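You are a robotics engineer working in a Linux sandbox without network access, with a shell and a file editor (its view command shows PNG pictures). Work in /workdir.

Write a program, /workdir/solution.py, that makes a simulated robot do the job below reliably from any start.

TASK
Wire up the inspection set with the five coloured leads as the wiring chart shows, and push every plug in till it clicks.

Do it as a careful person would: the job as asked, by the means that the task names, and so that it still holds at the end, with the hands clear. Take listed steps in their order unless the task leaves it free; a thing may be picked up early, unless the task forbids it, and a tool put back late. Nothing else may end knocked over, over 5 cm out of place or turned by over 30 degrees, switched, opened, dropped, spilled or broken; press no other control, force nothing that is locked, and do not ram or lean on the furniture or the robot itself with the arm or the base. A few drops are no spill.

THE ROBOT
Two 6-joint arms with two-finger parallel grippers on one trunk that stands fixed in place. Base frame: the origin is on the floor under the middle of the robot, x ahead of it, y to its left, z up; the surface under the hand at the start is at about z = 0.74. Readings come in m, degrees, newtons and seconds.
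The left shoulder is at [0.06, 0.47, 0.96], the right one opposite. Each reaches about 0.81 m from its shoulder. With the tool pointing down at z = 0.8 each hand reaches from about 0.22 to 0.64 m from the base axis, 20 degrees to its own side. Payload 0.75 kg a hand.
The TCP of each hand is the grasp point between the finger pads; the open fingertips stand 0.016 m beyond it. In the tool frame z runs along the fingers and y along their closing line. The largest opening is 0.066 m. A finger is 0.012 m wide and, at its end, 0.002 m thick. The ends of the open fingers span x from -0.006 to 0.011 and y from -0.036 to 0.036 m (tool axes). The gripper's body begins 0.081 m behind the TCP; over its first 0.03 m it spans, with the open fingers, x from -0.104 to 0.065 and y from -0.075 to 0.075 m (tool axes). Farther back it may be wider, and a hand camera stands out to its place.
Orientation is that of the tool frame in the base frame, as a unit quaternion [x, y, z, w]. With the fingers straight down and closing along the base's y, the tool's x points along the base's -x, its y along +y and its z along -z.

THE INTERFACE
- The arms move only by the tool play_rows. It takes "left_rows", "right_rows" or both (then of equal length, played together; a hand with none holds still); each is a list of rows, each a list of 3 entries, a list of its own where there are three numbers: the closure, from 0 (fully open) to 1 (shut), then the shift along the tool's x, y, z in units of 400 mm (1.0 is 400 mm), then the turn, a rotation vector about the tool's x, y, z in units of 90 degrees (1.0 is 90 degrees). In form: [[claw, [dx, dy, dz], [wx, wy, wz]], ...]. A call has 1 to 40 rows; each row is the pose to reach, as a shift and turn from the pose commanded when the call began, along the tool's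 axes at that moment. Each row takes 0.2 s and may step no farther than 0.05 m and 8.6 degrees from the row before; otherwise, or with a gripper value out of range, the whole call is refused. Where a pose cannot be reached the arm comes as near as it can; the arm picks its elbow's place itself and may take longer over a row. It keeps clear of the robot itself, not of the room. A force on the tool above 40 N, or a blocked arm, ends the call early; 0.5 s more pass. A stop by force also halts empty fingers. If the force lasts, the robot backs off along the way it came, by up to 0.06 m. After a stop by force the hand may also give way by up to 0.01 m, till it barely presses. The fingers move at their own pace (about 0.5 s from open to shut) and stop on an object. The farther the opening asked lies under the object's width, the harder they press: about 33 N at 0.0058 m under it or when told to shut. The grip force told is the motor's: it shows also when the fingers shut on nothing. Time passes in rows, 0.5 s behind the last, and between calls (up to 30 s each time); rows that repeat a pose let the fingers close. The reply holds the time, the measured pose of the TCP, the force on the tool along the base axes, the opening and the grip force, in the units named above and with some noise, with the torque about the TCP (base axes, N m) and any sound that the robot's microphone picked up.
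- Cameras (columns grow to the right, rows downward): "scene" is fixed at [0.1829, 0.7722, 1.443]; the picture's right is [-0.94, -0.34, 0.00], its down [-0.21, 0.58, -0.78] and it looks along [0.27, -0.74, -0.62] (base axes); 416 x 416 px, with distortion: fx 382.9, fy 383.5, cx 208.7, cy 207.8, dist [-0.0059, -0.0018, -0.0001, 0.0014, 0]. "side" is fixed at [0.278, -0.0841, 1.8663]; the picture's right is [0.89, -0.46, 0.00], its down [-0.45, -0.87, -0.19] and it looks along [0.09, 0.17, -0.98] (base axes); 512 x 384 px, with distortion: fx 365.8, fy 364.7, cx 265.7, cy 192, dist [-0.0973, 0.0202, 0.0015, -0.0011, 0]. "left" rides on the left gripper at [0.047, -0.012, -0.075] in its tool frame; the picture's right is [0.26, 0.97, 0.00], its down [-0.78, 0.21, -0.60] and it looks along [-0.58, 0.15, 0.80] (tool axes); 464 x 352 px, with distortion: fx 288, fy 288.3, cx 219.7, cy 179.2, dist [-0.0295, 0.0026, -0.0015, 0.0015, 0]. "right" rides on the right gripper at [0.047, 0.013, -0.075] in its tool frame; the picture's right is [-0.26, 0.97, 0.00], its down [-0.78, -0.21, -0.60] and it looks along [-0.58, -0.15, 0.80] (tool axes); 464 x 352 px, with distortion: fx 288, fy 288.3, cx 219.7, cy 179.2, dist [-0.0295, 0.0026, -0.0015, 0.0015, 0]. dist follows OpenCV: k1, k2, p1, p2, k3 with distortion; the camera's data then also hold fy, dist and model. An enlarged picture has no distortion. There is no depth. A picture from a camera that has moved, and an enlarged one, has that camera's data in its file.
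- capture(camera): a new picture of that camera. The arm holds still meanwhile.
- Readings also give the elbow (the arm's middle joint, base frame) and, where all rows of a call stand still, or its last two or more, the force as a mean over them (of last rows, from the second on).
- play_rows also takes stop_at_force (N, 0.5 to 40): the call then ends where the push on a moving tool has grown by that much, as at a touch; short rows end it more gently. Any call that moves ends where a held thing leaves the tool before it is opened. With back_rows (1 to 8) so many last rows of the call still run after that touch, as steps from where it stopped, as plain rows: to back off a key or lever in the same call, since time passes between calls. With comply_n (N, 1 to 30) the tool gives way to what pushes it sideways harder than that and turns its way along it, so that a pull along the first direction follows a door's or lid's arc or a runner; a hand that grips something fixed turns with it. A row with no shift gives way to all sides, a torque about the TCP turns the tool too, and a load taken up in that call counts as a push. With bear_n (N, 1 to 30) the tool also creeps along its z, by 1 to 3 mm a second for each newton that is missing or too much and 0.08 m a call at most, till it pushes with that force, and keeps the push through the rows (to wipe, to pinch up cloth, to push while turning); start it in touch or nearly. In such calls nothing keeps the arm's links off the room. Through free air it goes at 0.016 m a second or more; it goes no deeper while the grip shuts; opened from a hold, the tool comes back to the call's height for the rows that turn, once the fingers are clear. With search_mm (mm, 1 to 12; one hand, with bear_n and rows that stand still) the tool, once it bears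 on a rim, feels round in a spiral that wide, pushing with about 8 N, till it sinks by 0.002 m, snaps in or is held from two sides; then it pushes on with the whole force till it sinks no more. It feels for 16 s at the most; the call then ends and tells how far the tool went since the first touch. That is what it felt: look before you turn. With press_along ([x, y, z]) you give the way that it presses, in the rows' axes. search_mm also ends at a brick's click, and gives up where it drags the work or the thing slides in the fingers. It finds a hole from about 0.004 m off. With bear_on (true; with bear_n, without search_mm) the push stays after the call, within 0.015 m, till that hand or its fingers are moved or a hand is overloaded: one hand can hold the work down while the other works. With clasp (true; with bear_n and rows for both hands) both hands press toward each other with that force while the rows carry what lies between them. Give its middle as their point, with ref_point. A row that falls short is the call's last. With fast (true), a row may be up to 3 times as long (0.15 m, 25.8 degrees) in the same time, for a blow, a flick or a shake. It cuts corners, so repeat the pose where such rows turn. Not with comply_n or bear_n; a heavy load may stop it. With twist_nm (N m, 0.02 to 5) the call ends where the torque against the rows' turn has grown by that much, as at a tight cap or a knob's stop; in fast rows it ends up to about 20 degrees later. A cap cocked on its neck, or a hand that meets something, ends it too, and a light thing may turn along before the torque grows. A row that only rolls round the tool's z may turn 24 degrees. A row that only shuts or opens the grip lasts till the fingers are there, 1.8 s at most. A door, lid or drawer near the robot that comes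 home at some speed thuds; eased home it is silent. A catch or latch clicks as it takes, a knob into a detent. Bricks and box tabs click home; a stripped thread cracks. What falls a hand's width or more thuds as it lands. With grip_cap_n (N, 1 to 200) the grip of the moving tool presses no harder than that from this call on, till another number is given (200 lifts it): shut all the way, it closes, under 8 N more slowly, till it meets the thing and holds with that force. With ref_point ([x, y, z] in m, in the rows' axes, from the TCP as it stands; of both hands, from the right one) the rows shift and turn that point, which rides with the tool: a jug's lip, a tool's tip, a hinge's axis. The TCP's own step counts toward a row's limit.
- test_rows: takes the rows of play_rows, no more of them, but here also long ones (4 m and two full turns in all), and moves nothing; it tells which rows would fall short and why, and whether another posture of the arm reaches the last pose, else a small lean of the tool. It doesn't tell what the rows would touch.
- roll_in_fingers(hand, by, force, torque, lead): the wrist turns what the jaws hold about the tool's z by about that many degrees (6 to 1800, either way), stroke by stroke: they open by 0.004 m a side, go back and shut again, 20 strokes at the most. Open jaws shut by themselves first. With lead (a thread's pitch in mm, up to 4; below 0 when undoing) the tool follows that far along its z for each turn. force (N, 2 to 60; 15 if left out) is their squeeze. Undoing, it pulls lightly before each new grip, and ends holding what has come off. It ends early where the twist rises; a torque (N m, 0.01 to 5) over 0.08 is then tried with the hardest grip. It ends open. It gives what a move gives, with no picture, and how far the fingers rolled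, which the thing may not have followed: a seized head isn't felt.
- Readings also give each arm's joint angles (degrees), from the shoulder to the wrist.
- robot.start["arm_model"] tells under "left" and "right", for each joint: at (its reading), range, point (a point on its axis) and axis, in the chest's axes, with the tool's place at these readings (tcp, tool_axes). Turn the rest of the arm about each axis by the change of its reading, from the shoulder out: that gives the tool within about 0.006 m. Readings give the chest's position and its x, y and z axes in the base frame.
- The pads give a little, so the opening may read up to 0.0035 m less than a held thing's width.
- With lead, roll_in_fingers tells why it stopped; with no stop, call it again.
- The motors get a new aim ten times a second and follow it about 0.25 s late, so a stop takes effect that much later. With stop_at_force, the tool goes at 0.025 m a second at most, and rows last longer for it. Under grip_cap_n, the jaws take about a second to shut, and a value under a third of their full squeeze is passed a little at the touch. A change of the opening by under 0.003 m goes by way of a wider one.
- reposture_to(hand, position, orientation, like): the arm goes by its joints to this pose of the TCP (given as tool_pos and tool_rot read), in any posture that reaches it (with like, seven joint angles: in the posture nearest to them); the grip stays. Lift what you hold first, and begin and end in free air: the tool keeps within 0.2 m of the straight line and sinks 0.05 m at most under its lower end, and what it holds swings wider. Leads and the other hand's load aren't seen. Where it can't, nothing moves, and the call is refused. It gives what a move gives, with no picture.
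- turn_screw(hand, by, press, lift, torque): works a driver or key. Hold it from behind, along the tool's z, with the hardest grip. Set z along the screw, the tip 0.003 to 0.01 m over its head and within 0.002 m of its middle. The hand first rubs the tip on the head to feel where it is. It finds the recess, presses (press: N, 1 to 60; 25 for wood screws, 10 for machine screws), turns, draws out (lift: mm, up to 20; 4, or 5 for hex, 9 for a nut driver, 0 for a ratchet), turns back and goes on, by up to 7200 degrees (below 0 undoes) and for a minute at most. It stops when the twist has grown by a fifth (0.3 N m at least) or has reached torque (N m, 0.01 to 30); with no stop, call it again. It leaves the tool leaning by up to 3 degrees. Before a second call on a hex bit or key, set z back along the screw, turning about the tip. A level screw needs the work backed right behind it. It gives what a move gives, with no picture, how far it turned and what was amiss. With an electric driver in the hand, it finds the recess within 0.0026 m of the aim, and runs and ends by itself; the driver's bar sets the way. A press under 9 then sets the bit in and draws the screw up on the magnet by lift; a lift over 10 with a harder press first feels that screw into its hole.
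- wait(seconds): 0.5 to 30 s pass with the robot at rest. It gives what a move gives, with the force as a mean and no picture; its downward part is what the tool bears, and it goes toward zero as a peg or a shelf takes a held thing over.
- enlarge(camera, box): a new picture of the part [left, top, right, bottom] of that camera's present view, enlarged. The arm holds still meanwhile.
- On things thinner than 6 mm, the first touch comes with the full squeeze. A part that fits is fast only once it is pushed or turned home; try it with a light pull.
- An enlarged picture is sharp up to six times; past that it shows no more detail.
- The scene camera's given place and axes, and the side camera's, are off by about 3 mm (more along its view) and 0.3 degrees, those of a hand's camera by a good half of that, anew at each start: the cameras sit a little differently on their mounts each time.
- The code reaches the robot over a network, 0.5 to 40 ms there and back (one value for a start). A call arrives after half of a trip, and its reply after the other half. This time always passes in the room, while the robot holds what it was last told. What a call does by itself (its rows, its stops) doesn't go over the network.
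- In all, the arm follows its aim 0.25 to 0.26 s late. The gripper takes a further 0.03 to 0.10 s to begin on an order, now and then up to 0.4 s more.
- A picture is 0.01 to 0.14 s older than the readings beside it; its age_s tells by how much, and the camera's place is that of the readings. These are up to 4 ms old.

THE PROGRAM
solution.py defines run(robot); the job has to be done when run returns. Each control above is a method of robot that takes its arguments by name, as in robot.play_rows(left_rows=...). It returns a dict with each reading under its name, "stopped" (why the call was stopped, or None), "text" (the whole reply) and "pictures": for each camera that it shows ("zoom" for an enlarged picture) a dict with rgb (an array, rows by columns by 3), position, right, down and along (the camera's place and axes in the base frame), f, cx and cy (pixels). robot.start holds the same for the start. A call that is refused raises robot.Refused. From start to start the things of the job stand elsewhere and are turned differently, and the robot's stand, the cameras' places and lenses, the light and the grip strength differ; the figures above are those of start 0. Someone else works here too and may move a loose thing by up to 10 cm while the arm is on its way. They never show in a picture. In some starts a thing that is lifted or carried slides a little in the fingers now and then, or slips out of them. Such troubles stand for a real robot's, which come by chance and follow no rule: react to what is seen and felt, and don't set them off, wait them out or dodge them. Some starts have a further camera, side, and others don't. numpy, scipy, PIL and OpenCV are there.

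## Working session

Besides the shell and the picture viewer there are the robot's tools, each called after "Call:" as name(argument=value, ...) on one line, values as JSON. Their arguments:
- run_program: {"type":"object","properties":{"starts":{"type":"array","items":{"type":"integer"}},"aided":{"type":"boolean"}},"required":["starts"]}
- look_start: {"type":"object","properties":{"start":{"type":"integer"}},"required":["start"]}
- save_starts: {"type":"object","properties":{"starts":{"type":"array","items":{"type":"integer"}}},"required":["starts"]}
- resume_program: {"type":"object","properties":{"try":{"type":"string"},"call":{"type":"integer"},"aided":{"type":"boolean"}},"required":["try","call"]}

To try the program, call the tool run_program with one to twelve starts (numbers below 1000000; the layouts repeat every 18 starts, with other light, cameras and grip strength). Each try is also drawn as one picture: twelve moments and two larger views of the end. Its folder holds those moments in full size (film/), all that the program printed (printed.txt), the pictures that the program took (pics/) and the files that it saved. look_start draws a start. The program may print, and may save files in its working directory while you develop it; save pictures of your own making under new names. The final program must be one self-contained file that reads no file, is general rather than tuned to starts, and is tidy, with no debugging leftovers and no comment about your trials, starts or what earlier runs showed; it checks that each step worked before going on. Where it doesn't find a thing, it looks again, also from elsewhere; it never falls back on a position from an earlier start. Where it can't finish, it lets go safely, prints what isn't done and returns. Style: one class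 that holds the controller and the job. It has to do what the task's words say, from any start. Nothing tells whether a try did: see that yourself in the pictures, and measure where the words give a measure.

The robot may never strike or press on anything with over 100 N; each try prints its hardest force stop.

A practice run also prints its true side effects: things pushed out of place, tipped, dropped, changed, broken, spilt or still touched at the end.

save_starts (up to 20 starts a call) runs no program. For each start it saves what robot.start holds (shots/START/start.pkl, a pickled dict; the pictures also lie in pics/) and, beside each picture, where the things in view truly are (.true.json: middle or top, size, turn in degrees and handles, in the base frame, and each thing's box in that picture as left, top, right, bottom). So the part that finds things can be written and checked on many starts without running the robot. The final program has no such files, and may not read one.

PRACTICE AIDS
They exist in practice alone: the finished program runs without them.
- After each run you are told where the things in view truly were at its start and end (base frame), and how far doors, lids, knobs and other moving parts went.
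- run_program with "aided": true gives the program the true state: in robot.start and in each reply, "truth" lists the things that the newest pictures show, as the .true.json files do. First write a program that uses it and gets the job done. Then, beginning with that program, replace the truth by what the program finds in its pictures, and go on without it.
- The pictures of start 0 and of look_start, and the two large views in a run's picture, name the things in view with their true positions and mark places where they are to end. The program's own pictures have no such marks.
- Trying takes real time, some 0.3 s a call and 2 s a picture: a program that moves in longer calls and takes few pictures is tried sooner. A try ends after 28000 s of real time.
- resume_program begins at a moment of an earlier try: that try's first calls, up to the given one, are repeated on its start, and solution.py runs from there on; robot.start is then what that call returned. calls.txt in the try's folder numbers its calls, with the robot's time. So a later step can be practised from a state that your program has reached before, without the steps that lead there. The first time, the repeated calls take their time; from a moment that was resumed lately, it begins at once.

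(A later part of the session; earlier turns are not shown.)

```bash
cd /workdir; wc -l src/*.py; cat tmp/build.sh; cat tmp/dev.py; sed -n 1,60p src/d_move.py
```

```text
  137 src/a_geom.py
  197 src/b_vision.py
  234 src/b_wplug.py
  226 src/c_est.py
  151 src/c_find.py
  152 src/d_move.py
  180 src/e_plan.py
  393 src/f_job.py
 1670 total
cd /workdir; cat src/*.py tmp/dev.py > solution.py; [ -n "$1" ] && echo "RESUME=('$1',$2)" >> solution.py; cd tmp; python3 -c "
import sys; sys.dont_write_bytecode=True; sys.path.insert(0,'/workdir'); import solution"; rm -f dev.txt


import pickle, json, traceback
np.set_printoptions(precision=2,suppress=True,linewidth=220)
LOG=open('dev.txt','w',buffering=1)
def say(*a): print(*a,file=LOG)
class Proxy:
    def __init__(s,robot): s.r=robot; s.start=robot.start; s.Refused=robot.Refused; s.log=[('start',{},robot.start,None)]; s.tag=''; s.W=None; s.truth=robot.start.get('truth')
    def __getattr__(s,n):
        f=getattr(s.r,n)
        def g(**k):
            r=f(**k)
            if r.get('truth') is not None and r.get('pictures'): s.truth=r['truth']
            W=s.W
            s.log.append((n,k,r,dict(tag=s.tag,state=W.state.copy(),cov=W.cov.astype(np.float32) if n in('capture','enlarge') else None)))
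            return r
        return g
    def save(s): pickle.dump(s.log,open('log.pkl','wb'))
class Dev(Wiring):
    def __init__(s,robot):
        s.p=Proxy(robot); s.p.W=s; Wiring.__init__(s,s.p)
    def send(s,arm,commands,**o):
        ok=Wiring.send(s,arm,commands,**o)
        if not ok: say('!STOP',len(s.p.log)-1,s.p.tag,s.reply['stopped'][:110],s.reply[arm.hand+'_force'])
        if s.reply.get('heard'): say('  heard',len(s.p.log)-1,s.reply['heard'],s.reply[arm.hand+'_force'])
        return ok
    def follow(s,arm,path,*a,**k):
        ok=Wiring.follow(s,arm,path,*a,**k)
        T=forward(arm,arm.q)[0]; G=forward(arm,path[-1])[0]; e=(T-G)[:3,3]*1000
        say('     mv' if np.linalg.norm(e)<15 else '!far',len(s.p.log)-1,arm.hand[0],s.p.tag,'err',e.round(1),'F',s.reply[arm.hand+'_force'],'q',np.degrees(arm.q).round())
        return ok
    def anchor(s,arm):
        Wiring.anchor(s,arm)
        if arm.adrift: say('!refused anchor')
    def make_view(s,arm,pic):
        s.p.log[-1][3].update(seated=set(s.seated),held=arm.held and (arm.held.colour,arm.held.pose.copy()),loose={c:list(v) for c,v in s.loose.items()})
        return Wiring.make_view(s,arm,pic)
    def leads_near(s,*a,**k):
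        f=Wiring.leads_near(s,*a,**k)
        if s.p.tag!='wire': return f
        def g(p):
            n=f(p); say('  cover',len(s.p.log)-1,n); return n
        return g
def PP(T): return f"({T[0,3]*1000:.0f},{T[1,3]*1000:.0f},{np.degrees(heading_of(T)):.0f})"
def brief(v):
    if isinstance(v,np.ndarray) and v.shape==(4,4): return PP(v)
    if isinstance(v,SimpleNamespace): return getattr(v,'hand','ns')[0]
    if isinstance(v,np.ndarray): return str((v*1000).round(1))
    if isinstance(v,(list,tuple)): return '['+' '.join(brief(x) for x in v)+']'
    if isinstance(v,float): return f'{v:.4f}'
    return str(v)
def trace(name,level,post=None):
    f=getattr(Wiring,name)
    def g(s,*a,**k):
        del BEST[1:]; old=s.p.tag; s.p.tag=name; n0=len(s.p.log)
        if level==0: say(f'{name} {n0}',*map(brief,a))
        try: r=f(s,*a,**k)
        finally: s.p.tag=old
        say(' '*level+('' if level else '=')+f'{name} {n0}-{len(s.p.log)-1}',*(map(brief,a) if level else []),'->',brief(r),post(s,r,*a) if post else '')
        return r
    setattr(Dev,name,g)
_fit=fit_plug; BEST=[0]
def fit_plug(*a):
    f=_fit(*a); BEST.append(f.match); return f
def _watch(s,r,a):
    first=BEST[-1] if BEST[-1]>=0.7 and len(BEST)<3 else max(BEST[-5:])
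    if not r: return a.width
    G=s.seat(a)@a.held.pose
    return f"m{first:.2f} grip {(G[:3,3]*1000).round(1)} tilt {np.degrees(np.arctan2(G[2,0],-G[0,0])):.1f} w{a.width}"
trace('wire',0); trace('study_row',1,lambda s,r:s.state[ROW]*1000)
trace('note_plugs',3,lambda s,r,a:' '.join(c[0]+PP(p) for c in r.plugs for p in r.plugs[c]))
trace('watch',3,_watch); trace('line_up',2,lambda s,r,a,k,o:s.tip_place(a,k)*1000); trace('push_home',2,lambda s,r,a,k,o:s.tip_place(a,k)*1000)
trace('close_on',2,lambda s,r,a,*x:a.width)
for n in('pull_clear','put_down','resting_place','gap_at','check_socket','inspect'): trace(n,1)
for n in('sight_plug','carry','let_go'): trace(n,3)
RESUME=None
def resumed(robot):
    name,n=RESUME; log=pickle.load(open(f'/workdir/runs/{name}/log.pkl','rb'))
    class R:
        start=log[0][2]; Refused=robot.Refused
        def __getattr__(s,k): return getattr(robot,k)
    m=Dev(R()); e=[x[3] for x in log[1:n+1] if x[3].get('cov') is not None and 'seated' in x[3]][-1]
    m.state=e['state'].copy(); m.cov=e['cov'].astype(float); m.cov=(m.cov+m.cov.T)/2+1e-10*np.eye(len(m.cov)); m.seated=set(e['seated']); m.pushed=set(m.seated)
    m.loose={c:list(v) for c,v in e['loose'].items()}
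    m.read(robot.wait(seconds=0.5)); m.study_row=lambda:True
    return m
def run(robot):
    global MOST_SETBACKS; MOST_SETBACKS=12
    m=resumed(robot) if RESUME else Dev(robot)
    try: m.do_job()
    except Exception: traceback.print_exc(); traceback.print_exc(file=LOG)
    finally: m.p.save(); say('seated',sorted(m.seated)); print('seated',sorted(m.seated))

    def look(self, arm):
        return self.make_view(arm, self.robot.capture(camera=arm.hand)["pictures"][arm.hand])

    def look_closely(self, arm, view, point, zoom):
        """An enlarged picture round a point, given the plain picture from the same place."""
        size = np.array(view.grey.shape[::-1])
        half = size / (2 * zoom)
        middle = np.clip(project(view, apply(inverse(self.camera(view)), [point]))[0], half, size - half)
        box = [int(round(v)) for v in np.r_[middle - half, middle + half]]
        return self.make_view(arm, self.robot.enlarge(camera=arm.hand, box=box)["pictures"]["zoom"])

    # ---------------------------------------------------------------- motion

    def tool(self, arm):
        return true_tool(arm, arm.q, self.state)

    def force(self, arm):
        return np.array(self.reply[arm.hand + "_force"])

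    def motor_angles(self, arm, target):
        q = backward(arm, target)
        return None if q is None else q - joint_errors(arm, q, self.state)

    def anchor(self, arm):
        """Pins the commanded pose, which rows are counted from, to where the hand now is."""
        command = arm.q + arm.lag[:, 0]
        aim = forward(arm, command)[0]
        try:
            self.read(self.robot.reposture_to(hand=arm.hand, position=aim[:3, 3].tolist(),
                                              orientation=Rotation.from_matrix(aim[:3, :3]).as_quat().tolist(),
                                              like=list(self.reply[arm.hand + "_joint angles"])))
        except self.robot.Refused:
            return
        arm.aim, arm.command, arm.adrift = aim, command, False

    def send(self, arm, commands, **options):
        """Plays a list of motor commands as rows."""
        aims = [arm.aim]
        for command in commands:
            last, aim = aims[-1], forward(arm, command)[0]
            spin = rotation_vector(last[:3, :3].T @ aim[:3, :3])
            count = int(max(np.linalg.norm(aim[:3, 3] - last[:3, 3]) / 0.045, np.linalg.norm(spin) / 0.14)) + 1
            aims += [between(last, aim, (k + 1) / count) for k in range(count)]
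        for first in range(1, len(aims), 40):
            steps = [inverse(arm.aim) @ aim for aim in aims[first:first + 40]]
            rows = [[arm.claw, (step[:3, 3] / 0.4).tolist(), (rotation_vector(step[:3, :3]) * 2 / np.pi).tolist()]
                    for step in steps]
            self.read(self.robot.play_rows(**{arm.hand + "_rows": rows}, **options))
            arm.aim, arm.command = aims[first:first + 40][-1], commands[-1]
            if self.reply["stopped"]:
                arm.aim, arm.command, arm.adrift = forward(arm, arm.q)[0], arm.q, True
                return False
        return True

    def follow(self, arm, path, push=None, **options):
        """Takes the motors through a list of angles, leading each by its lag and by what a push needs."""
        start = last = arm.q
        lead = np.clip(arm.command - start, arm.lag[:, 0] - arm.lag[:, 1], arm.lag[:, 0] + arm.lag[:, 1])
        flex = 0 if push is None else forward(arm, start)[1][:3].T @ push / STIFFNESS
```

```bash
cd /workdir; cat src/a_geom.py; cat src/c_est.py
```

```text
"""Wires up the inspection set: five leads, ten plugs, each pushed into its socket till it clicks.

The hand cameras do all the measuring. Every picture of the devices' face plates refines one estimate of where
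the row of devices stands and of how far each arm truly is from its readings. Plugs are found by their colour and
outline, on the table and between the fingers. A plug that no hand can take straight to its socket is first laid
down elsewhere, and one that lies under a lead is first dragged clear. At the end every socket is looked at again.

Lengths are in metres and poses are 4 x 4 matrices in the base frame, unless a name or a note says otherwise.
"""
from functools import lru_cache
from itertools import product
from types import SimpleNamespace

import cv2
import numpy as np
from scipy.spatial.transform import Rotation

# -------------------------------------------------------------------- the robot

HANDS = ("left", "right")
TABLE_Z = 0.74
UP = np.array([0.0, 0.0, 1.0])
TRUNK = (0.36, 1.2, 0.88)  # depth, width and height of the stand under the chest
MOTORS = [0, 1, 3, 4, 5, 6]  # the joint readings that belong to a motor

# A motor rests short of its command by a bias, plus or minus a share for friction; both are learnt on the way.
LAG = np.radians([[0, 0.17], [-1.3, 1.1], [-0.3, 0.4], [0, 0.15], [0, 0.3], [0, 0.1]])
LAG_SPREAD = np.radians([[0.1, 0.05], [0.4, 0.2], [0.2, 0.1], [0.2, 0.03], [0.15, 0.05], [0.2, 0.03]])
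LAG_NOISE = np.radians([0.08, 0.08, 0.15, 0.35, 0.2, 0.35])
LIMIT_MARGIN = np.radians([5, 2.5, 5, 5, 5, 5])
STIFFNESS = np.array([165, 200, 300, 50, 90, 50])  # N m per radian


def unit(v):
    return v / np.maximum(np.linalg.norm(v, axis=-1, keepdims=True), 1e-12)


def turn(axis, angle):
    """Rotation matrix about the x (0), y (1) or z (2) axis."""
    c, s = np.cos(angle), np.sin(angle)
    i, j = (axis + 1) % 3, (axis + 2) % 3
    m = np.eye(3)
    m[i, i], m[i, j], m[j, i], m[j, j] = c, -s, s, c
    return m


def pose(position=(0, 0, 0), axes=None):
    m = np.eye(4)
    m[:3, 3] = position
    if axes is not None:
        m[:3, :3] = axes
    return m


def inverse(m):
    return pose(-m[:3, :3].T @ m[:3, 3], m[:3, :3].T)


def nudge(six):
    """Pose made of a shift and a rotation vector."""
    return pose(six[:3], cv2.Rodrigues(np.array(six[3:], float))[0])


def rotation_vector(axes):
    return Rotation.from_matrix(axes).as_rotvec()


def apply(m, points):
    return np.asarray(points) @ m[:3, :3].T + m[:3, 3]


def shifted(m, offset):
    return pose(m[:3, 3] + offset, m[:3, :3])


def between(a, b, share):
    spin = rotation_vector(a[:3, :3].T @ b[:3, :3])
    return pose(a[:3, 3] + share * (b[:3, 3] - a[:3, 3]), a[:3, :3] @ cv2.Rodrigues(share * spin)[0])


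def wrap(angle):
    return (angle + np.pi) % (2 * np.pi) - np.pi


def tool_pose(position, tilt, heading=0.0):
    """Fingers leaning forward from straight down by tilt, toward heading."""
    return pose(position, turn(2, heading) @ turn(1, np.pi - tilt))


def forward(arm, q):
    """Tool pose, Jacobian and joint places for motor angles q."""
    r1 = turn(2, arm.sense * q[0])
    r2 = r1 @ turn(1, q[1])
    r3 = r2 @ turn(1, q[2] - np.pi / 2)
    r4 = r3 @ turn(0, arm.sense * q[3])
    r5 = r4 @ turn(1, q[4])
    elbow = arm.shoulder + r2 @ arm.upper
    wrist = elbow + r3[:, 0] * arm.fore
    tip = wrist + r5[:, 0] * arm.reach
    axes = np.array([arm.sense * UP, r1[:, 1], r1[:, 1], arm.sense * r3[:, 0], r4[:, 1], arm.sense * r5[:, 0]])
    places = np.array([arm.shoulder, arm.shoulder, elbow, wrist, wrist, wrist])
    jacobian = np.vstack([np.cross(axes, tip - places).T, axes.T])
    return pose(tip, r5 @ turn(0, arm.sense * q[5]) @ turn(1, np.pi / 2)), jacobian, places


def backward(arm, target):
    """Motor angles for a tool pose (elbow up, wrist bent down), or None when out of reach."""
    wrist = target[:3, 3] - target[:3, 2] * arm.reach - arm.shoulder
    upper, span = np.linalg.norm(arm.upper), np.linalg.norm(wrist)
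    bend = (span ** 2 - upper ** 2 - arm.fore ** 2) / (2 * upper * arm.fore)
    if not -0.9 < bend < 0.985:
        return None
    bend = np.arccos(bend)
    crook = np.arctan2(arm.upper[0], arm.upper[2])
    azimuth = np.arctan2(wrist[1], wrist[0])
    q2 = np.arctan2(np.hypot(*wrist[:2]), wrist[2]) - np.arcsin(arm.fore * np.sin(bend) / span) - crook
    q3 = bend + crook
    m = (turn(2, azimuth) @ turn(1, q2 + q3 - np.pi / 2)).T @ target[:3, :3] @ turn(1, -np.pi / 2)
    return np.array([arm.sense * azimuth, q2, q3, arm.sense * np.arctan2(m[1, 0], -m[2, 0]),
                     np.arccos(np.clip(m[0, 0], -1, 1)), arm.sense * np.arctan2(m[0, 1], m[0, 2])])


def describe_arm(model, chest):
    """Link lengths and joint ranges from the robot's own arm model."""
    points, axes = np.array(model["point"]), np.array(model["axis"])
    upper = points[3] - points[1]
    forearm = unit(points[5] - points[3])
    crook = np.radians(model["at"][3]) - np.arccos(unit(upper) @ forearm)
    return SimpleNamespace(
        shoulder=points[1] + chest, sense=np.sign(axes[0][2]),
        upper=np.linalg.norm(upper) * np.array([np.sin(crook), 0, np.cos(crook)]),
        fore=np.linalg.norm(points[5] - points[3]), reach=np.linalg.norm(model["tcp"] - points[5]),
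        limits=np.radians(np.array(model["range"])[MOTORS]))


def claw_for(opening):
    return float(np.clip(1 - opening / 0.066, 0, 1))


# -------------------------------------------------------------------- the controller and the job

class Wiring:
    """Measures, moves and wires. Sockets are numbered from the robot's left, as in SOCKETS."""

    def __init__(self, robot):
        self.robot = robot
        start = robot.start
        self.arms = {}
        for i, hand in enumerate(HANDS):
            arm = describe_arm(start["arm_model"][hand], np.array(start["chest position"]))
            arm.hand, arm.states = hand, i * ARM_STATES + np.arange(ARM_STATES)
            self.arms[hand] = arm
        self.clicks = self.pops = 0
        self.read(start)
        for hand, arm in self.arms.items():
            arm.mount = inverse(forward(arm, arm.q)[0]) @ self.camera_as_read(start["pictures"][hand])
            arm.seen_at, arm.claw, arm.held = arm.q, 0.0, None
            arm.command, arm.aim, arm.adrift = arm.q, forward(arm, arm.q)[0], True
            arm.lag, arm.lag_cov = LAG.copy(), np.array([np.diag(spread ** 2) for spread in LAG_SPREAD])
        self.state = np.zeros(ROW[-1] + 1)
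        self.state[ROW[0]], self.state[ROW[3:]] = 0.55, DEVICE_GAP
        self.cov = np.diag(np.r_[ARM_SPREAD, ARM_SPREAD, ROW_SPREAD] ** 2)
        self.outline = face_outline()
        self.seated, self.pushed, self.working = set(), set(), None
        self.loose = {colour: [] for colour in PLUGS}
        self.last_seen, self.searches = {}, dict.fromkeys(PLUGS, 0)
        self.setbacks, self.drags, self.fumbles = np.zeros((3, len(SOCKETS)))
        self.rests, self.grabs = [], []

    def read(self, reply):
        """Takes the motors' angles from a reply, sharpened by the tool pose that it gives."""
        self.reply = reply
        heard = str(reply.get("heard"))
        self.clicks += "snap" in heard or "click" in heard
        self.pops += "pop" in heard
        for hand, arm in self.arms.items():
            q = np.radians(np.array(reply[hand + "_joint angles"])[MOTORS])
            tool, jacobian, _ = forward(arm, q)
            spin = rotation_vector(Rotation.from_quat(reply[hand + "_tool_rot"]).as_matrix() @ tool[:3, :3].T)
            weights = np.array([10, 10, 10, 1, 1, 1])
            scaled = jacobian * weights[:, None]
            error = weights * np.r_[reply[hand + "_tool_pos"] - tool[:3, 3], spin]
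            arm.q = q + np.linalg.solve(scaled.T @ scaled + 2 * np.eye(6), scaled.T @ error)
            arm.width = reply[hand + "_width"]

    # ---------------------------------------------------------------- pictures

    @staticmethod
    def camera_as_read(picture):
        u, _, vt = np.linalg.svd(np.array([picture["right"], picture["down"], picture["along"]]).T)
        return pose(picture["position"], u @ vt)

    def make_view(self, arm, picture):
        view = SimpleNamespace(arm=arm, q=arm.q, rgb=np.ascontiguousarray(picture["rgb"]), fx=picture["f"],
                               fy=picture.get("fy", picture["f"]), cx=picture["cx"], cy=picture["cy"],
                               dist=picture.get("dist", np.zeros(5)))
        view.from_tool = inverse(forward(arm, arm.q)[0]) @ self.camera_as_read(picture)
        view.grey = cv2.GaussianBlur(view.rgb.min(2).astype(np.float32), (0, 0), 0.7)
        view.clear = np.ones(view.grey.shape, np.uint8)
        to_camera = inverse(self.seat(arm))
        for side in (1, -1):
            hull = project(view, apply(to_camera, (FINGER + [0, arm.width / 2, 0]) * [1, side, 1]))
            cv2.fillConvexPoly(view.clear, cv2.convexHull(np.clip(hull, -9e3, 9e3).round().astype(np.int32)), 0)
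        view.open = view.clear.copy()
        if arm.held:
            plug = inverse(view.from_tool) @ arm.mount @ arm.held.pose
            blank(view.clear, view, apply(plug, np.vstack(PARTS[arm.held.colour])))
        for k in self.seated:
            plug = inverse(self.camera(view)) @ self.home(k)
            blank(view.clear, view, apply(plug, np.vstack(PARTS[SOCKETS[k].colour])))
        margin = int(round(view.fx / 100))
        view.clear = cv2.erode(view.clear, np.ones((2 * margin + 1,) * 2, np.uint8))
        return view

    def home(self, k):
        """The pose of a plug that is fully in a socket."""
        return socket_frames(self.state)[k] @ pose([-HALF_BODY, 0, 0])

    def seat(self, arm):
        """The hand camera's pose in the tool frame."""
        return arm.mount @ nudge(self.state[arm.states[SEAT]])

    def camera(self, view, state=None):
        state = self.state if state is None else state
        return true_tool(view.arm, view.q, state) @ view.from_tool @ nudge(state[view.arm.states[SEAT]])

    def loosen(self, arm):
        """The joints' play is forgotten as the arm moves on."""
        keep = np.exp(-np.abs(arm.q - arm.seen_at).max() / 0.15 - 0.02)
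        play = arm.states[PLAY]
        self.state[play] *= keep
        self.cov[play] *= keep
        self.cov[:, play] *= keep
        self.cov[play, play] += (1 - keep ** 2) * PLAY_SPREAD ** 2
        self.cov[ROW[3:], ROW[3:]] += 0.0001 ** 2
        arm.seen_at = arm.q

    def doubt(self, arm):
        """Widens the estimate after a miss, so that new pictures can correct it."""
        self.cov[ROW[3:], ROW[3:]] += 0.004 ** 2
        self.cov[arm.states[PLAY], arm.states[PLAY]] += (2 * PLAY_SPREAD) ** 2

    def socket_pixels(self, view, state):
        return project(view, apply(inverse(self.camera(view, state)), socket_frames(state)[:, :3, 3]))

    def socket_spots(self, view):
        """Places on the row's plane where a dark patch lies within a light ring."""
        frame = device_frames(self.state)[2]
        camera = self.camera(view)
        cell = 0.001
        middle = apply(inverse(frame), camera[:3, 3])[1]
        origin = apply(frame, [0, middle + 0.45, SOCKET_HEIGHT + 0.08])
        across, down = -cell * frame[:3, 1], -cell * UP
        flat, seen = resample(view, camera, origin, across, down, (160, 900))
        light = np.log(flat.min(2).astype(np.float32) + 15)
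        core = cv2.dilate(cv2.blur(light, (5, 5)), np.ones((3, 5), np.uint8))
        around = cv2.blur(light, (3, 3))
        ring = [(int(round(13 * np.sin(t))), int(round(15 * np.cos(t)))) for t in (np.arange(12) + 0.5) * np.pi / 6]
        rings = np.sort([np.roll(around, shift, (0, 1)) for shift in ring], 0)
        score = (rings[1] - core) * cv2.erode(seen.astype(np.uint8), np.ones((17, 21), np.uint8))
        spots = []
        for row, column in peaks(score, 10, 0.25, 12):
            patch = light[max(row - 13, 0):row + 14, max(column - 14, 0):column + 15]
            weight = np.clip(rings[1, row, column] - 0.15 - patch, 0, 0.3) + 1e-9
            rows, columns = np.mgrid[:patch.shape[0], :patch.shape[1]]
            row, column = (max(row - 13, 0) + np.average(rows, weights=weight),
                           max(column - 14, 0) + np.average(columns, weights=weight))
            spots.append(origin + column * across + row * down)
        return np.array(spots).reshape(-1, 3)

    def match_spots(self, view, spots, start):
        """Pairs spots with sockets in the most likely way; gives its score and the estimate it leads to."""
        which = np.r_[view.arm.states, ROW]
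        expected, jacobian = slopes(lambda s: self.socket_pixels(view, s), start, which)
        empty = [k for k in range(len(SOCKETS)) if k not in self.seated]
        best = (0.0, start)
        for seed in [(k, j) for k in empty for j in range(len(spots))]:
            step, cov = (self.state - start)[which], self.cov[np.ix_(which, which)]
            pairs = np.zeros((len(SOCKETS), len(spots)), bool)
            pairs[seed] = True
            free = np.zeros_like(pairs)
            free[empty] = True
            score = 0.0
            while pairs.any():
                spread = jacobian @ cov @ jacobian.transpose(0, 2, 1) + np.eye(2) * (view.fx / 200) ** 2
                misses = spots[None] - (expected + jacobian @ step)[:, None]
                cost = np.where(pairs, np.einsum("kji,kil,kjl->kj", misses, np.linalg.inv(spread), misses), np.inf)
                k, j = np.unravel_index(np.argmin(cost), cost.shape)
                if cost[k, j] > 14 or np.abs(spots[j] - expected[k]).max() > 0.3 * view.fx:
                    break
                gain = cov @ jacobian[k].T @ np.linalg.inv(spread[k])
                step, cov = step + gain @ misses[k, j], cov - gain @ jacobian[k] @ cov
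                score += 1 - cost[k, j] / 16
                free[k], free[:, j] = False, False
                pairs = free
            if score > best[0]:
                best = (score, start.copy())
                best[1][which] += step
        return best

    def plate_edges(self, view, state, reach_mm):
        """Which outline points are in sight, and of those found: index, pixel and normal."""
        outline = self.outline
        to_camera = inverse(self.camera(view, state))
        points = apply(to_camera, on_devices(state, outline.device, outline.place))
        outward = apply(to_camera, on_devices(state, outline.device, outline.place + outline.normal)) - points
        tangents = np.cross(outward, to_camera[:3, :3] @ device_frames(state)[2][:3, 0])
        pixels, normals, scale = picture_normals(view, points, tangents, outward)
        sight = (points[:, 2] > 0.03) & (scale > 0.4) & ~np.isin(outline.socket, list(self.seated))
        index = np.flatnonzero(sight & in_clear(view, pixels + 2 * normals) & in_clear(view, pixels - 3 * normals))
        if len(index) < 8:
            return 0, index[:0], pixels[:0], normals[:0]
        pixels, normals = pixels[index], normals[index]
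        steps = np.arange(-16, 16.1, 0.5)
        profile = sample(view.grey, pixels[:, None] + normals[:, None] * steps[:, None])
        reach = np.clip(scale[index] * reach_mm, 1.2, 9)
        offset, strength = best_step(profile[:, :-2] - profile[:, 2:], steps[1:-1], reach)
        found = pixels + normals * offset[:, None]
        light = sample(view.grey, found - 2 * normals)
        level = np.percentile(light, 70)
        good = (strength > 0.05 * level) & (light > 0.62 * level) & (np.abs(offset) < 1.6 * reach)
        good &= in_clear(view, found)
        return len(index), index[good], found[good], normals[good]

    def fit_plates(self, view, state, reaches=(3, 2, 1.2, 0.8)):
        """Fits the plates' edges from a first guess; gives a score, the estimate and its covariance."""
        which = np.r_[view.arm.states, ROW]
        noise = 0.5 + view.fx / 800
        for reach in reaches:
            sought, index, found, normals = self.plate_edges(view, state, reach)
            if len(index) < 10:
                return -np.inf, None, None
            devices, places = self.outline.device[index], self.outline.place[index]

            def misfit(s):
                points = apply(inverse(self.camera(view, s)), on_devices(s, devices, places))
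                return ((project(view, points) - found) * normals).sum(1)

            state, cov = robust_update(misfit, state, self.state, self.cov, which, noise, rounds=1)
        hits = (np.abs(misfit(state)) < noise).sum()
        return hits - 0.5 * sought, state, cov

    def study_plates(self, view):
        """Corrects the estimate of the arm and of the row by the face plates in a picture."""
        self.loosen(view.arm)
        places = self.socket_spots(view)
        spots = project(view, apply(inverse(self.camera(view)), places))
        starts = [self.state]
        if self.cov[ROW[1], ROW[1]] > 0.03 ** 2:
            shifts = (places[:, 1, None] - socket_frames(self.state)[:, 1, 3]).ravel()
            starts = [self.state + shift * (np.arange(len(self.state)) == ROW[1])
                      for shift in np.unique(np.round(shifts[np.abs(shifts) < 0.35] / 0.04)) * 0.04]
        matches = sorted((self.match_spots(view, spots, start) for start in starts), key=lambda match: -match[0])
        guesses = []
        for _, guess in matches:
            if len(guesses) < 4 and all(abs(guess[ROW[1]] - other[ROW[1]]) > 0.02 for other in guesses):
                guesses.append(guess)
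        fits = [self.fit_plates(view, guess) for guess in guesses]
        score, state, cov = max(fits, key=lambda fit: fit[0], default=(-np.inf, None, None))
        if score < 5:
            return False
        self.state, self.cov = state, cov
        return True
```

```bash
cd /workdir; sed -n 60,160p src/d_move.py; cat src/c_find.py; cat src/e_plan.py
```

```text
        flex = 0 if push is None else forward(arm, start)[1][:3].T @ push / STIFFNESS
        way, run, commands = np.zeros(6), np.zeros(6), []
        for q in path:
            moving = np.abs(q - last) > 2e-4
            sign = np.where(moving, np.sign(q - last), way)
            run = np.abs(q - last) + run * (sign == way)
            way = sign
            lead = np.where(moving, arm.lag[:, 0] + way * arm.lag[:, 1], lead)
            commands += [q + lead + flex] if commands else [last + lead + flex, q + lead + flex]
            last = q
        if not self.send(arm, commands + commands[-1:], **options):
            return False
        if push is None and np.linalg.norm(forward(arm, arm.q)[0][:3, 3] - forward(arm, last)[0][:3, 3]) > 0.014:
            arm.adrift = True
        elif push is None:
            self.learn_lag(arm, way, run + (arm.q - last) * way, np.abs(arm.q - start).max())
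        return True

    @staticmethod
    def learn_lag(arm, way, gone, travel):
        """Updates each motor's lag from where it came to rest after its last stretch."""
        for i in np.flatnonzero(way):
            arm.lag_cov[i] += np.diag(LAG_SPREAD[i] ** 2 * [1, 0.3]) * (min(travel, 0.5) + 0.03)
            row = np.array([1, way[i]])
            surprise = arm.command[i] - arm.q[i] - row @ arm.lag[i]
            if gone[i] > 0.001 or surprise * way[i] > 0:
                gain = arm.lag_cov[i] @ row / (row @ arm.lag_cov[i] @ row + LAG_NOISE[i] ** 2)
                arm.lag[i] += gain * surprise
                arm.lag_cov[i] -= np.outer(gain, row @ arm.lag_cov[i])
        arm.lag[:, 1] = np.clip(arm.lag[:, 1], 0.4 * LAG[:, 1], 2 * LAG[:, 1])

    def move(self, arm, target, step=0.03, **options):
        """Moves the tool along a line, or by its joints where the line is out of reach, easing in at the end."""
        if arm.adrift:
            self.anchor(arm)
        start, goal = self.tool(arm), self.motor_angles(arm, target)
        if goal is None:
            return False
        spin = rotation_vector(start[:3, :3].T @ target[:3, :3])
        length = max(np.linalg.norm(target[:3, 3] - start[:3, 3]), 0.3 * np.linalg.norm(spin),
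                     0.15 * np.abs(goal - arm.q).max(), 1e-6)
        remaining = [0.0]
        while remaining[-1] + min(step, 0.001 + 0.7 * remaining[-1]) < length:
            remaining.append(remaining[-1] + min(step, 0.001 + 0.7 * remaining[-1]))
        shares = 1 - np.array(remaining[::-1]) / length
        path = [self.motor_angles(arm, between(start, target, share)) for share in shares]
        if any(q is None for q in path) or np.abs(np.diff([arm.q] + path, axis=0)).max() > 0.35:
            path = [arm.q + share * (goal - arm.q) for share in shares]
        return self.follow(arm, path, **options)

    def ease(self, arm, target):
        """Moves with a guard on the force; goes on after a stop that was only the joints' friction."""
        for _ in range(3):
            if self.move(arm, target, stop_at_force=14):
                return True
            if not self.reply["stopped"] or np.linalg.norm(self.force(arm)) > 12:
                break
        return False

    def rise(self, arm, height):
        """Lifts the tool to a height, drawing it back from the devices."""
        here, row = self.tool(arm), device_frames(self.state)[2]
        back = max(apply(inverse(row), here[:3, 3])[0] + 0.05, 0)
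        if here[2, 3] > height - 0.005:
            return True
        for extra in (0, 0.02, 0.05):
            target = shifted(here, [-back - extra, 0, height - here[2, 3]])
            if backward(arm, target) is not None:
                return self.ease(arm, target) if arm.held else self.move(arm, target)
        return False

    def travel(self, arm, target):
        """Takes the empty hand to a pose by way of free air."""
        if self.working and self.working is not arm:
            self.park(self.working)
        self.working = arm
        self.rise(arm, 0.85)
        above = shifted(target, [0, 0, 0.85 - target[2, 3]])
        if target[2, 3] < 0.84 and backward(arm, above) is not None:
            self.move(arm, above)
        return self.move(arm, target)

    def park(self, arm):
        self.working = None
        self.rise(arm, 0.88)
        arm.claw = 0.0
        self.travel(arm, tool_pose([0.32, 0.38 * np.sign(arm.shoulder[1]), 0.98], 0.1))
        self.working = None

    def grip(self, arm, opening):
        """Opens or shuts the fingers with the hand at rest."""
        arm.claw = claw_for(opening)
        return self.send(arm, [arm.command] * 4)

    # ---------------------------------------------------------------- plugs and leads in pictures

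    def tinted(self, view, colour):
        return cv2.GaussianBlur(tint(view.rgb, colour), (0, 0), 0.6 if view.fx < 400 else 1.0)

    def plug_spots(self, view, colour):
        """Places on the table where a patch of a lead's colour is thicker than the lead."""
        camera, row = self.camera(view), device_frames(self.state)[2]
        cell = 0.0015
        origin = apply(row, [-0.394, apply(inverse(row), camera[:3, 3])[1] - 0.36, 0])
        origin[2] = TABLE_Z + PLUGS[colour][1] / 2
        across, down = cell * row[:3, 1], cell * row[:3, 0]
        flat, seen = resample(view, camera, origin, across, down, (262, 480))
        shown = cv2.GaussianBlur(tint(flat, colour), (0, 0), 0.7) * seen

        def opened(size):
            return cv2.morphologyEx(shown, cv2.MORPH_OPEN, cv2.getStructuringElement(cv2.MORPH_ELLIPSE, (size, size)))

        score = cv2.GaussianBlur(opened(7) - opened(25), (0, 0), 5)
        return [origin + column * across + line * down for line, column in peaks(score, 10, 3, 5)]

    def lying_plug(self, view, image, colour, place, headings, reach):
        """The best fit of a plug that lies on the table near a place: flat, rolled or propped up by its lead."""
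        camera = self.camera(view)
        to_camera = inverse(camera)
        steps = np.arange(-reach, reach + 1e-4, 0.0012)
        place = [place[0], place[1], TABLE_Z + PLUGS[colour][1] / 2]
        turned = [to_camera @ pose(place, turn(2, heading)) for heading in headings]
        starts = likeliest_plugs(view, image, colour, turned, grid(steps, steps, [0]) @ camera[:3, :3])
        fits = [fit_plug(view, image, colour, start, start, [0.005, 0.005, 0.001, 0.02, 0.02, 0.15])
                for start in starts[:3]]
        best = max(fits, key=lambda fit: fit.match)
        if 0.25 < best.match < 0.7:
            flat = best.pose
            rolled = [(flat @ pose([0, 0, 0.0015], turn(0, roll)), 0.001, 0.04) for roll in (-0.3, 0.3)]
            upward = -flat[:3, 3] / (camera[2, 3] - place[2])
            propped = [(shifted(flat, rise * upward) @ pose(axes=turn(1, pitch)), 0.003, 0.15)
                       for rise, pitch in ((0.005, 0), (0.006, 0.25), (0.01, 0.5))]
            for start, heave, pitch in rolled + propped:
                other = fit_plug(view, image, colour, start, start, [0.005, 0.005, heave, 0.15, pitch, 0.15])
                best = other if other.match > best.match + 0.15 else best
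        if not shows_colour(view, best.pose, colour):
            best.match = 0.0
        best.pose = camera @ best.pose
        return best

    def find_plugs(self, view, colour, known):
        """Fits at all the places in a picture where a plug shows or was last seen; best first."""
        image, spots = self.tinted(view, colour), self.plug_spots(view, colour)
        spots += [plug[:3, 3] for plug in known if in_clear(view, self.pixels(view, [plug[:3, 3]]), view.open)[0]
                  and all(np.linalg.norm(plug[:3, 3] - spot) > 0.006 for spot in spots)]
        fits = [self.lying_plug(view, image, colour, spot, HEADINGS, 0.0096) for spot in spots]
        return sorted((fit for fit in fits if fit.seen > 0.6), key=lambda fit: -fit.match)

    def missing(self, colour):
        """How many plugs of a lead are neither in a socket nor known to lie somewhere."""
        return len(self.open_sockets(colour)) - len(self.loose[colour])

    def open_sockets(self, colour):
        return [k for k, socket in enumerate(SOCKETS) if socket.colour == colour and k not in self.seated]

    def note_plugs(self, arm):
        """Takes a picture of the table and brings the list of loose plugs up to date by it."""
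        view = self.look(arm)
        self.study_plates(view)
        view.plugs = {}
        for colour, known in self.loose.items():
            wanted = len(self.open_sockets(colour))
            found = []
            for fit in self.find_plugs(view, colour, known) if wanted else []:
                if len(found) == wanted or fit.match < 0.4 or any(apart(fit.pose, plug) < 0.012 for plug in found):
                    continue
                if fit.match < 0.85:
                    close = self.look_closely(arm, view, fit.pose[:3, 3], 4)
                    fit = self.lying_plug(close, self.tinted(close, colour), colour, fit.pose[:3, 3], HEADINGS, 0.006)
                if fit.match > 0.6 and fit.seen > 0.6:
                    found.append(level(fit.pose, colour))
            corners = grid([-0.03, 0.03], [-0.015, 0.015], [0])
            unseen = [plug for plug in known if all(apart(plug, other) > 0.025 for other in found)
                      and not in_clear(view, self.pixels(view, apply(plug, corners)), view.open).all()]
            self.loose[colour], view.plugs[colour] = (found + unseen)[:wanted], found
        return view

    def pixels(self, view, points):
        return project(view, apply(inverse(self.camera(view)), points))

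    def off_devices(self, view):
        """The part of a picture that neither the fingers nor the devices take up."""
        free = view.open.copy()
        for frame, (_, width, height, depth, _) in zip(device_frames(self.state), DEVICES):
            corners = apply(frame, grid([-0.002, depth], [-width / 2 - 0.002, width / 2 + 0.002], [0, height]))
            blank(free, view, apply(inverse(self.camera(view)), corners))
        return free

    def lead_pixels(self, view, colour, near):
        """Where a picture shows a lead of a colour, at the scale of the things near a place."""
        shown = self.tinted(view, colour)
        if colour != "white":
            return shown > 14 + 0.12 * view.rgb.max(2)
        size = int(0.009 * view.fx / np.linalg.norm(self.camera(view)[:3, 3] - near)) * 2 + 3
        ground = cv2.medianBlur(shown.astype(np.uint8), min(3 * size, 151)).astype(np.float32)
        raised = cv2.morphologyEx(shown, cv2.MORPH_TOPHAT, np.ones((size, size), np.uint8))
        return (raised > 0.12 * ground) & (shown > np.minimum(1.12 * ground, 250))

    def leads_near(self, views, colour, plug):
        """A count of the points that all pictures show on some lead, other than a given plug and its own stretch."""
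        stretch = [apply(plug, [-HALF_BODY, 0, 0])]
        stretch += [frame[:3, 3] for frame in self.trace_lead(views[0], colour, plug)]
        parts = PARTS[colour]
        body = apply(plug, np.vstack([part * [1, 1.5, 1.5] for part in parts] + [parts[0] + [HALF_BODY, 0, 0]]))
        cube = grid(*[[-0.0045, 0.0045]] * 3)
        own = [body] + [np.vstack([a + cube, b + cube]) for a, b in zip(stretch, stretch[1:])]
        masks = []
        for view in views:
            mask = self.lead_pixels(view, colour, plug[:3, 3]).astype(np.uint8)
            for corners in own:
                blank(mask, view, apply(inverse(self.camera(view)), corners))
            for other in set(PLUGS) - {colour}:
                if other != "white" or self.may_pass(other, plug):
                    mask |= self.lead_pixels(view, other, plug[:3, 3])
            masks.append((view, cv2.dilate(mask, np.ones((3, 3), np.uint8)), self.off_devices(view)))

        def count(points):
            seen, free = np.zeros(len(points), bool), np.zeros(len(points), bool)
            for view, mask, sight in masks:
                pixels = self.pixels(view, points)
                here = in_clear(view, pixels, sight)
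                seen |= here
                free |= here & ~in_clear(view, pixels, mask)
            taken = seen & ~free
            for k in self.seated:
                local = apply(inverse(self.home(k)), points)
                taken |= (local[:, 0] > -0.045) & (np.abs(local[:, 1:]).max(1) < 0.009)
            return int(taken.sum())

        return count

    def trace_lead(self, view, colour, plug):
        """Frames along the lead behind a lying plug, each with x toward the plug."""
        shown = cv2.GaussianBlur(self.lead_pixels(view, colour, plug[:3, 3]).astype(np.float32), (0, 0), 1.0)
        frame = pose([*apply(plug, [-HALF_BODY - SLEEVE, 0, 0])[:2], TABLE_Z + LEAD_THICKNESS / 2], plug[:3, :3])
        ahead, frames = grid(-np.arange(0.004, 0.0181, 0.002), [0], [0]), []
        while len(frames) < 15:
            turns = [frame @ pose(axes=turn(2, angle)) for angle in np.radians(np.arange(-36, 37, 4))]
            scores = np.array([sample(shown, self.pixels(view, apply(option, ahead))).mean() for option in turns])
            frame = turns[scores.argmax()] @ pose([-0.01, 0, 0])
            if scores.max() < 0.35 or not in_clear(view, self.pixels(view, [frame[:3, 3]]), view.open)[0]:
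                break
            frames.append(frame)
        return frames

    # ---------------------------------------------------------------- planning

    def strain(self, arm, target):
        """How awkward a tool pose is for an arm; infinite where it is out of reach."""
        q = backward(arm, target)
        if q is not None and q[1] > 1:
            q = self.motor_angles(arm, target)
        if q is None or (np.minimum(q - arm.limits[:, 0], arm.limits[:, 1] - q) < LIMIT_MARGIN).any():
            return np.inf
        shoulder, elbow, forearm, wrist = np.degrees([q[1], q[2], abs(q[3]), q[4]])
        if elbow < 33 or wrist < 12 or forearm > 125:
            return np.inf
        excess = np.array([(shoulder - 62) / 4, (65 - elbow) / 15, (forearm - 80) / 25, (32 - wrist) / 10])
        return np.square(np.maximum(excess, 0)).sum()

    def clearance(self, target, opening, but=None):
        """The least distance from the hand to the devices, the plugs in them and the robot's trunk."""
        points = apply(target, hand_points(opening))
        boxes = [(frame @ pose([depth / 2, 0, (height + extra) / 2]), [depth, width, height + extra])
                 for frame, (_, width, height, depth, _), extra in zip(device_frames(self.state), DEVICES, DEVICE_TOPS)]
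        boxes += [(self.home(k) @ pose([-SLEEVE / 2, 0, 0]), [2 * HALF_BODY + SLEEVE, 0.014, 0.014])
                  for k in self.seated - {but}]
        boxes.append((pose([*self.reply["chest position"][:2], TRUNK[2] / 2]), TRUNK))
        least = np.inf
        for frame, size in boxes:
            beyond = np.abs(apply(inverse(frame), points)) - np.array(size) / 2
            least = min(least, (np.linalg.norm(np.maximum(beyond, 0), axis=1) + np.minimum(beyond.max(1), 0)).min())
        return least

    def holds(self, frame, thickness, goal=None, gap=0.0022, but=None):
        """The best arm and hold for gripping a thing, fit also for taking it to a goal; with their cost.

        Without a goal, the hand may also grip it from the front.
        """
        grips = [(0, tilt, ((tilt - 27) / 15) ** 2) for tilt in range(0 if goal is None else 10, 51, 5)]
        grips += [(np.pi, tilt, 6 + tilt / 10) for tilt in range(0, 31, 10) if goal is None]
        options = []
        for arm, (about, tilt, cost) in product(self.arms.values(), grips):
            hold = pose(axes=turn(2, about)) @ hold_pose(thickness, np.radians(tilt), gap)
            places = [(frame @ hold, 0.5), (frame @ hold @ pose(HOVER), 0.2)]
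            if goal is not None:
                places += [(goal @ hold, 1), (goal @ pose(BEFORE_SOCKET) @ hold, 0.2)]
            for place, weight in places:
                cost += weight * self.strain(arm, place) if cost < 13 else 0
            if cost < 13:
                options.append((cost, arm, hold, places[:3]))
        for cost, arm, hold, places in sorted(options, key=lambda option: option[0]):
            if all(self.clearance(place, thickness + 0.014, but) > 0.003 for place, _ in places):
                return SimpleNamespace(cost=cost, arm=arm, hold=hold)
        return None

    def ends(self, colour):
        """Each socket of a lead with the plug that is in it or meant for it; the left plug goes to the left."""
        plugs = sorted(self.loose[colour], key=lambda plug: -plug[1, 3])
        sockets = self.open_sockets(colour)
        if len(plugs) == 1:
            sockets = [min(sockets, key=lambda k: apart(plugs[0], self.home(k)))]
        return {**{k: self.home(k) for k in self.seated if SOCKETS[k].colour == colour}, **dict(zip(sockets, plugs))}

    def may_pass(self, colour, place):
        """Whether a lead can be near a place at all."""
        ends = list(self.ends(colour).values())
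        return len(ends) < 2 or np.linalg.norm(lead_curve(*ends) - place[:2, 3], axis=1).min() < 0.07

    def crowding(self, colour, plug):
        """How likely a plug at a place would lie under or beside the other leads."""
        ends = [list(self.ends(other).values()) for other in PLUGS if other != colour]
        return sum(chance_covered(plug, lead_curve(*pair)) for pair in ends if len(pair) == 2)

    def next_socket(self, rather=None):
        """The socket to fill next, in an order that keeps the loose plugs in reach and out from under leads."""
        plugs = {k: plug for colour in PLUGS for k, plug in self.ends(colour).items()}
        todo = frozenset(k for k in plugs if k not in self.seated and self.setbacks[k] < MOST_SETBACKS)
        if rather in todo:
            return rather
        homes = {k: self.home(k) for k in plugs}
        partner = {k: j for k in plugs for j in plugs if j != k and SOCKETS[j].colour == SOCKETS[k].colour}

        def place(k, left):
            if k not in todo:
                return plugs[k]
            if k not in left:
                return homes[k]
            mate = partner.get(k)
            return sprung(towed(plugs[k], homes[mate]), homes[mate]) if mate in todo - left else plugs[k]

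        @lru_cache(None)
        def risk(k, j, left):
            plug, moved = place(k, left), (todo - left) & {partner.get(k), j, partner[j]}
            chance = chance_covered(plug, lead_curve(place(j, left), place(partner[j], left)),
                                    0.018 * (partner.get(k) in moved))
            cramped = any(apart(plug, homes[i]) < 0.09 for i in {j, partner[j]} - left)
            return chance * (1 if moved else 0.6) * (2 if cramped else 1)

        @lru_cache(None)
        def trouble(k, left):
            mate, plug = partner.get(k), place(k, left)
            direct = self.holds(plug, PLUGS[SOCKETS[k].colour][1], homes[k])
            if mate is None or mate in left:
                return 0.6 * apart(plug, homes[k]) + (0 if direct else 0.3)
            covered = chance_covered(plug, lead_curve(homes[mate], plug)[:14])
            return covered + (0 if direct else 3 if apart(homes[k], homes[mate]) > 0.24 else 0.8)

        def cost(k, left):
            own = {k, partner.get(k)}
            others = [j for j in partner if j < partner[j] and j not in own]
            return (trouble(k, left & own) + 0.01 * len(left) * self.setbacks[k]
                    + sum(risk(k, j, left & (own | {j, partner[j]})) for j in others))

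        @lru_cache(None)
        def best(left):
            return min(((cost(k, left) + best(left - {k})[0], k) for k in left), default=(0.0, None))

        return best(todo)[1]

    def resting_place(self, arm, k):
        """A free place to put the held plug down, from which a hand can take it to its socket."""
        colour, hold = arm.held.colour, self.held_by(arm)
        here, row = self.held_plug(arm), device_frames(self.state)[2]
        j, mate = next(iter(self.ends(colour).items()), (None, None))
        curves = [lead_curve(*pair.values()) for pair in map(self.ends, set(PLUGS) - {colour}) if len(pair) == 2]
        options = []
        for back, y, heading in grid(np.arange(0.07, 0.24, 0.02), np.arange(-0.4, 0.51, 0.02), np.arange(-2, 3) * 0.45):
            spot = level(pose([row[0, 3] - back, y, 0], turn(2, heading)), colour)
            cost = 2 * apart(spot, here) + 3 * apart(spot, self.home(k))
            if cost > 1.8 or j in self.seated and span(spot, mate) > TAUT:
                continue
            cost += 0.3 * self.strain(arm, spot @ hold)
            if cost < 5:
                cost += 2.5 * sum(chance_covered(spot, curve) for curve in curves)
                cost += 3 * sum(i == k and apart(spot, tried) < 0.03 for i, tried in self.rests)
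                options.append((cost, spot))
        best = (np.inf, None)
        for cost, spot in sorted(options, key=lambda option: option[0]):
            if cost >= best[0]:
                break
            astray = pose([0, 0.02 * np.sign(spot[1, 3] - self.home(k)[1, 3]), 0]) @ spot
            settled = [spot, pose(astray[:3, 3], turn(2, heading_of(spot) / 2))]
            if mate is not None:
                other = mate if j in self.seated else towed(mate, spot)
                settled += [sprung(spot, other), sprung(sprung(spot, other), other)]
                cost += 8 * chance_covered(shifted(spot, 0.01 * unit(other[:3, 3] - spot[:3, 3])),
                                           lead_curve(other, spot)[:22])
                cost += 0.7 * abs(wrap(heading_of(settled[2]) - heading_of(spot)))
            for plug, weight in zip(settled, (0.3, 0.2, 0.6, 0.3)):
                onward = cost < best[0] and self.holds(plug, PLUGS[colour][1], self.home(k))
                cost += weight * (onward.cost if onward else 18)
            if cost < best[0] and self.clearance(spot @ hold, 0.03) > 0.003:
                best = (cost, spot)
        return best[1]

    def best_drag(self, k, views, plug):
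        """Where to grip a covered plug or a free stretch of its lead, and how to drag it into the open."""
        colour = SOCKETS[k].colour
        count = self.leads_near(views, colour, plug)
        stations = [(plug, PLUGS[colour][0], PLUGS[colour][1], 0.0022)]
        stations += [(frame, LEAD_THICKNESS, LEAD_THICKNESS, 0.0003)
                     for frame in self.trace_lead(views[0], colour, plug)]
        anchors = [self.home(j) for j in self.seated if SOCKETS[j].colour == colour]
        options = []
        for rank, (frame, width, height, gap) in enumerate(stations):
            way = self.holds(frame, height, gap=gap)
            if way is None:
                continue
            hindrance = count(finger_room(frame, way.hold, width + 0.013))
            repeats = sum(j == k and apart(frame, tried) < 0.025 for j, tried in self.grabs)
            grip_cost = 0.3 * min(hindrance, 60) + 0.01 * hindrance + 5 * repeats + 0.25 * rank
            for angle, length in grid(np.radians([0, 30, -30, 60, -60, 90, -90]), [0.045, 0.07, 0.095]):
                shift = frame[:3, :3] @ turn(2, angle) @ [-length, 0, 0]
                end, rest = shifted(frame, shift) @ way.hold, shifted(plug, shift)
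                if rest[0, 3] < 0.31 or self.clearance(end, 0.03) < 0.003 or any(span(rest, a) > TAUT for a in anchors):
                    continue
                met = count(head_room(rest, colour))
                for share in (0.33, 0.67, 1):
                    met += count(finger_room(shifted(frame, share * shift), way.hold, width))
                cost = grip_cost + 0.03 * met + 3 * self.crowding(colour, rest) + abs(angle) + 10 * length
                options.append(SimpleNamespace(cost=cost + 0.3 * self.strain(way.arm, end), way=way, frame=frame,
                                               width=width, shift=shift))
        return min(options, key=lambda option: option.cost, default=None)
```

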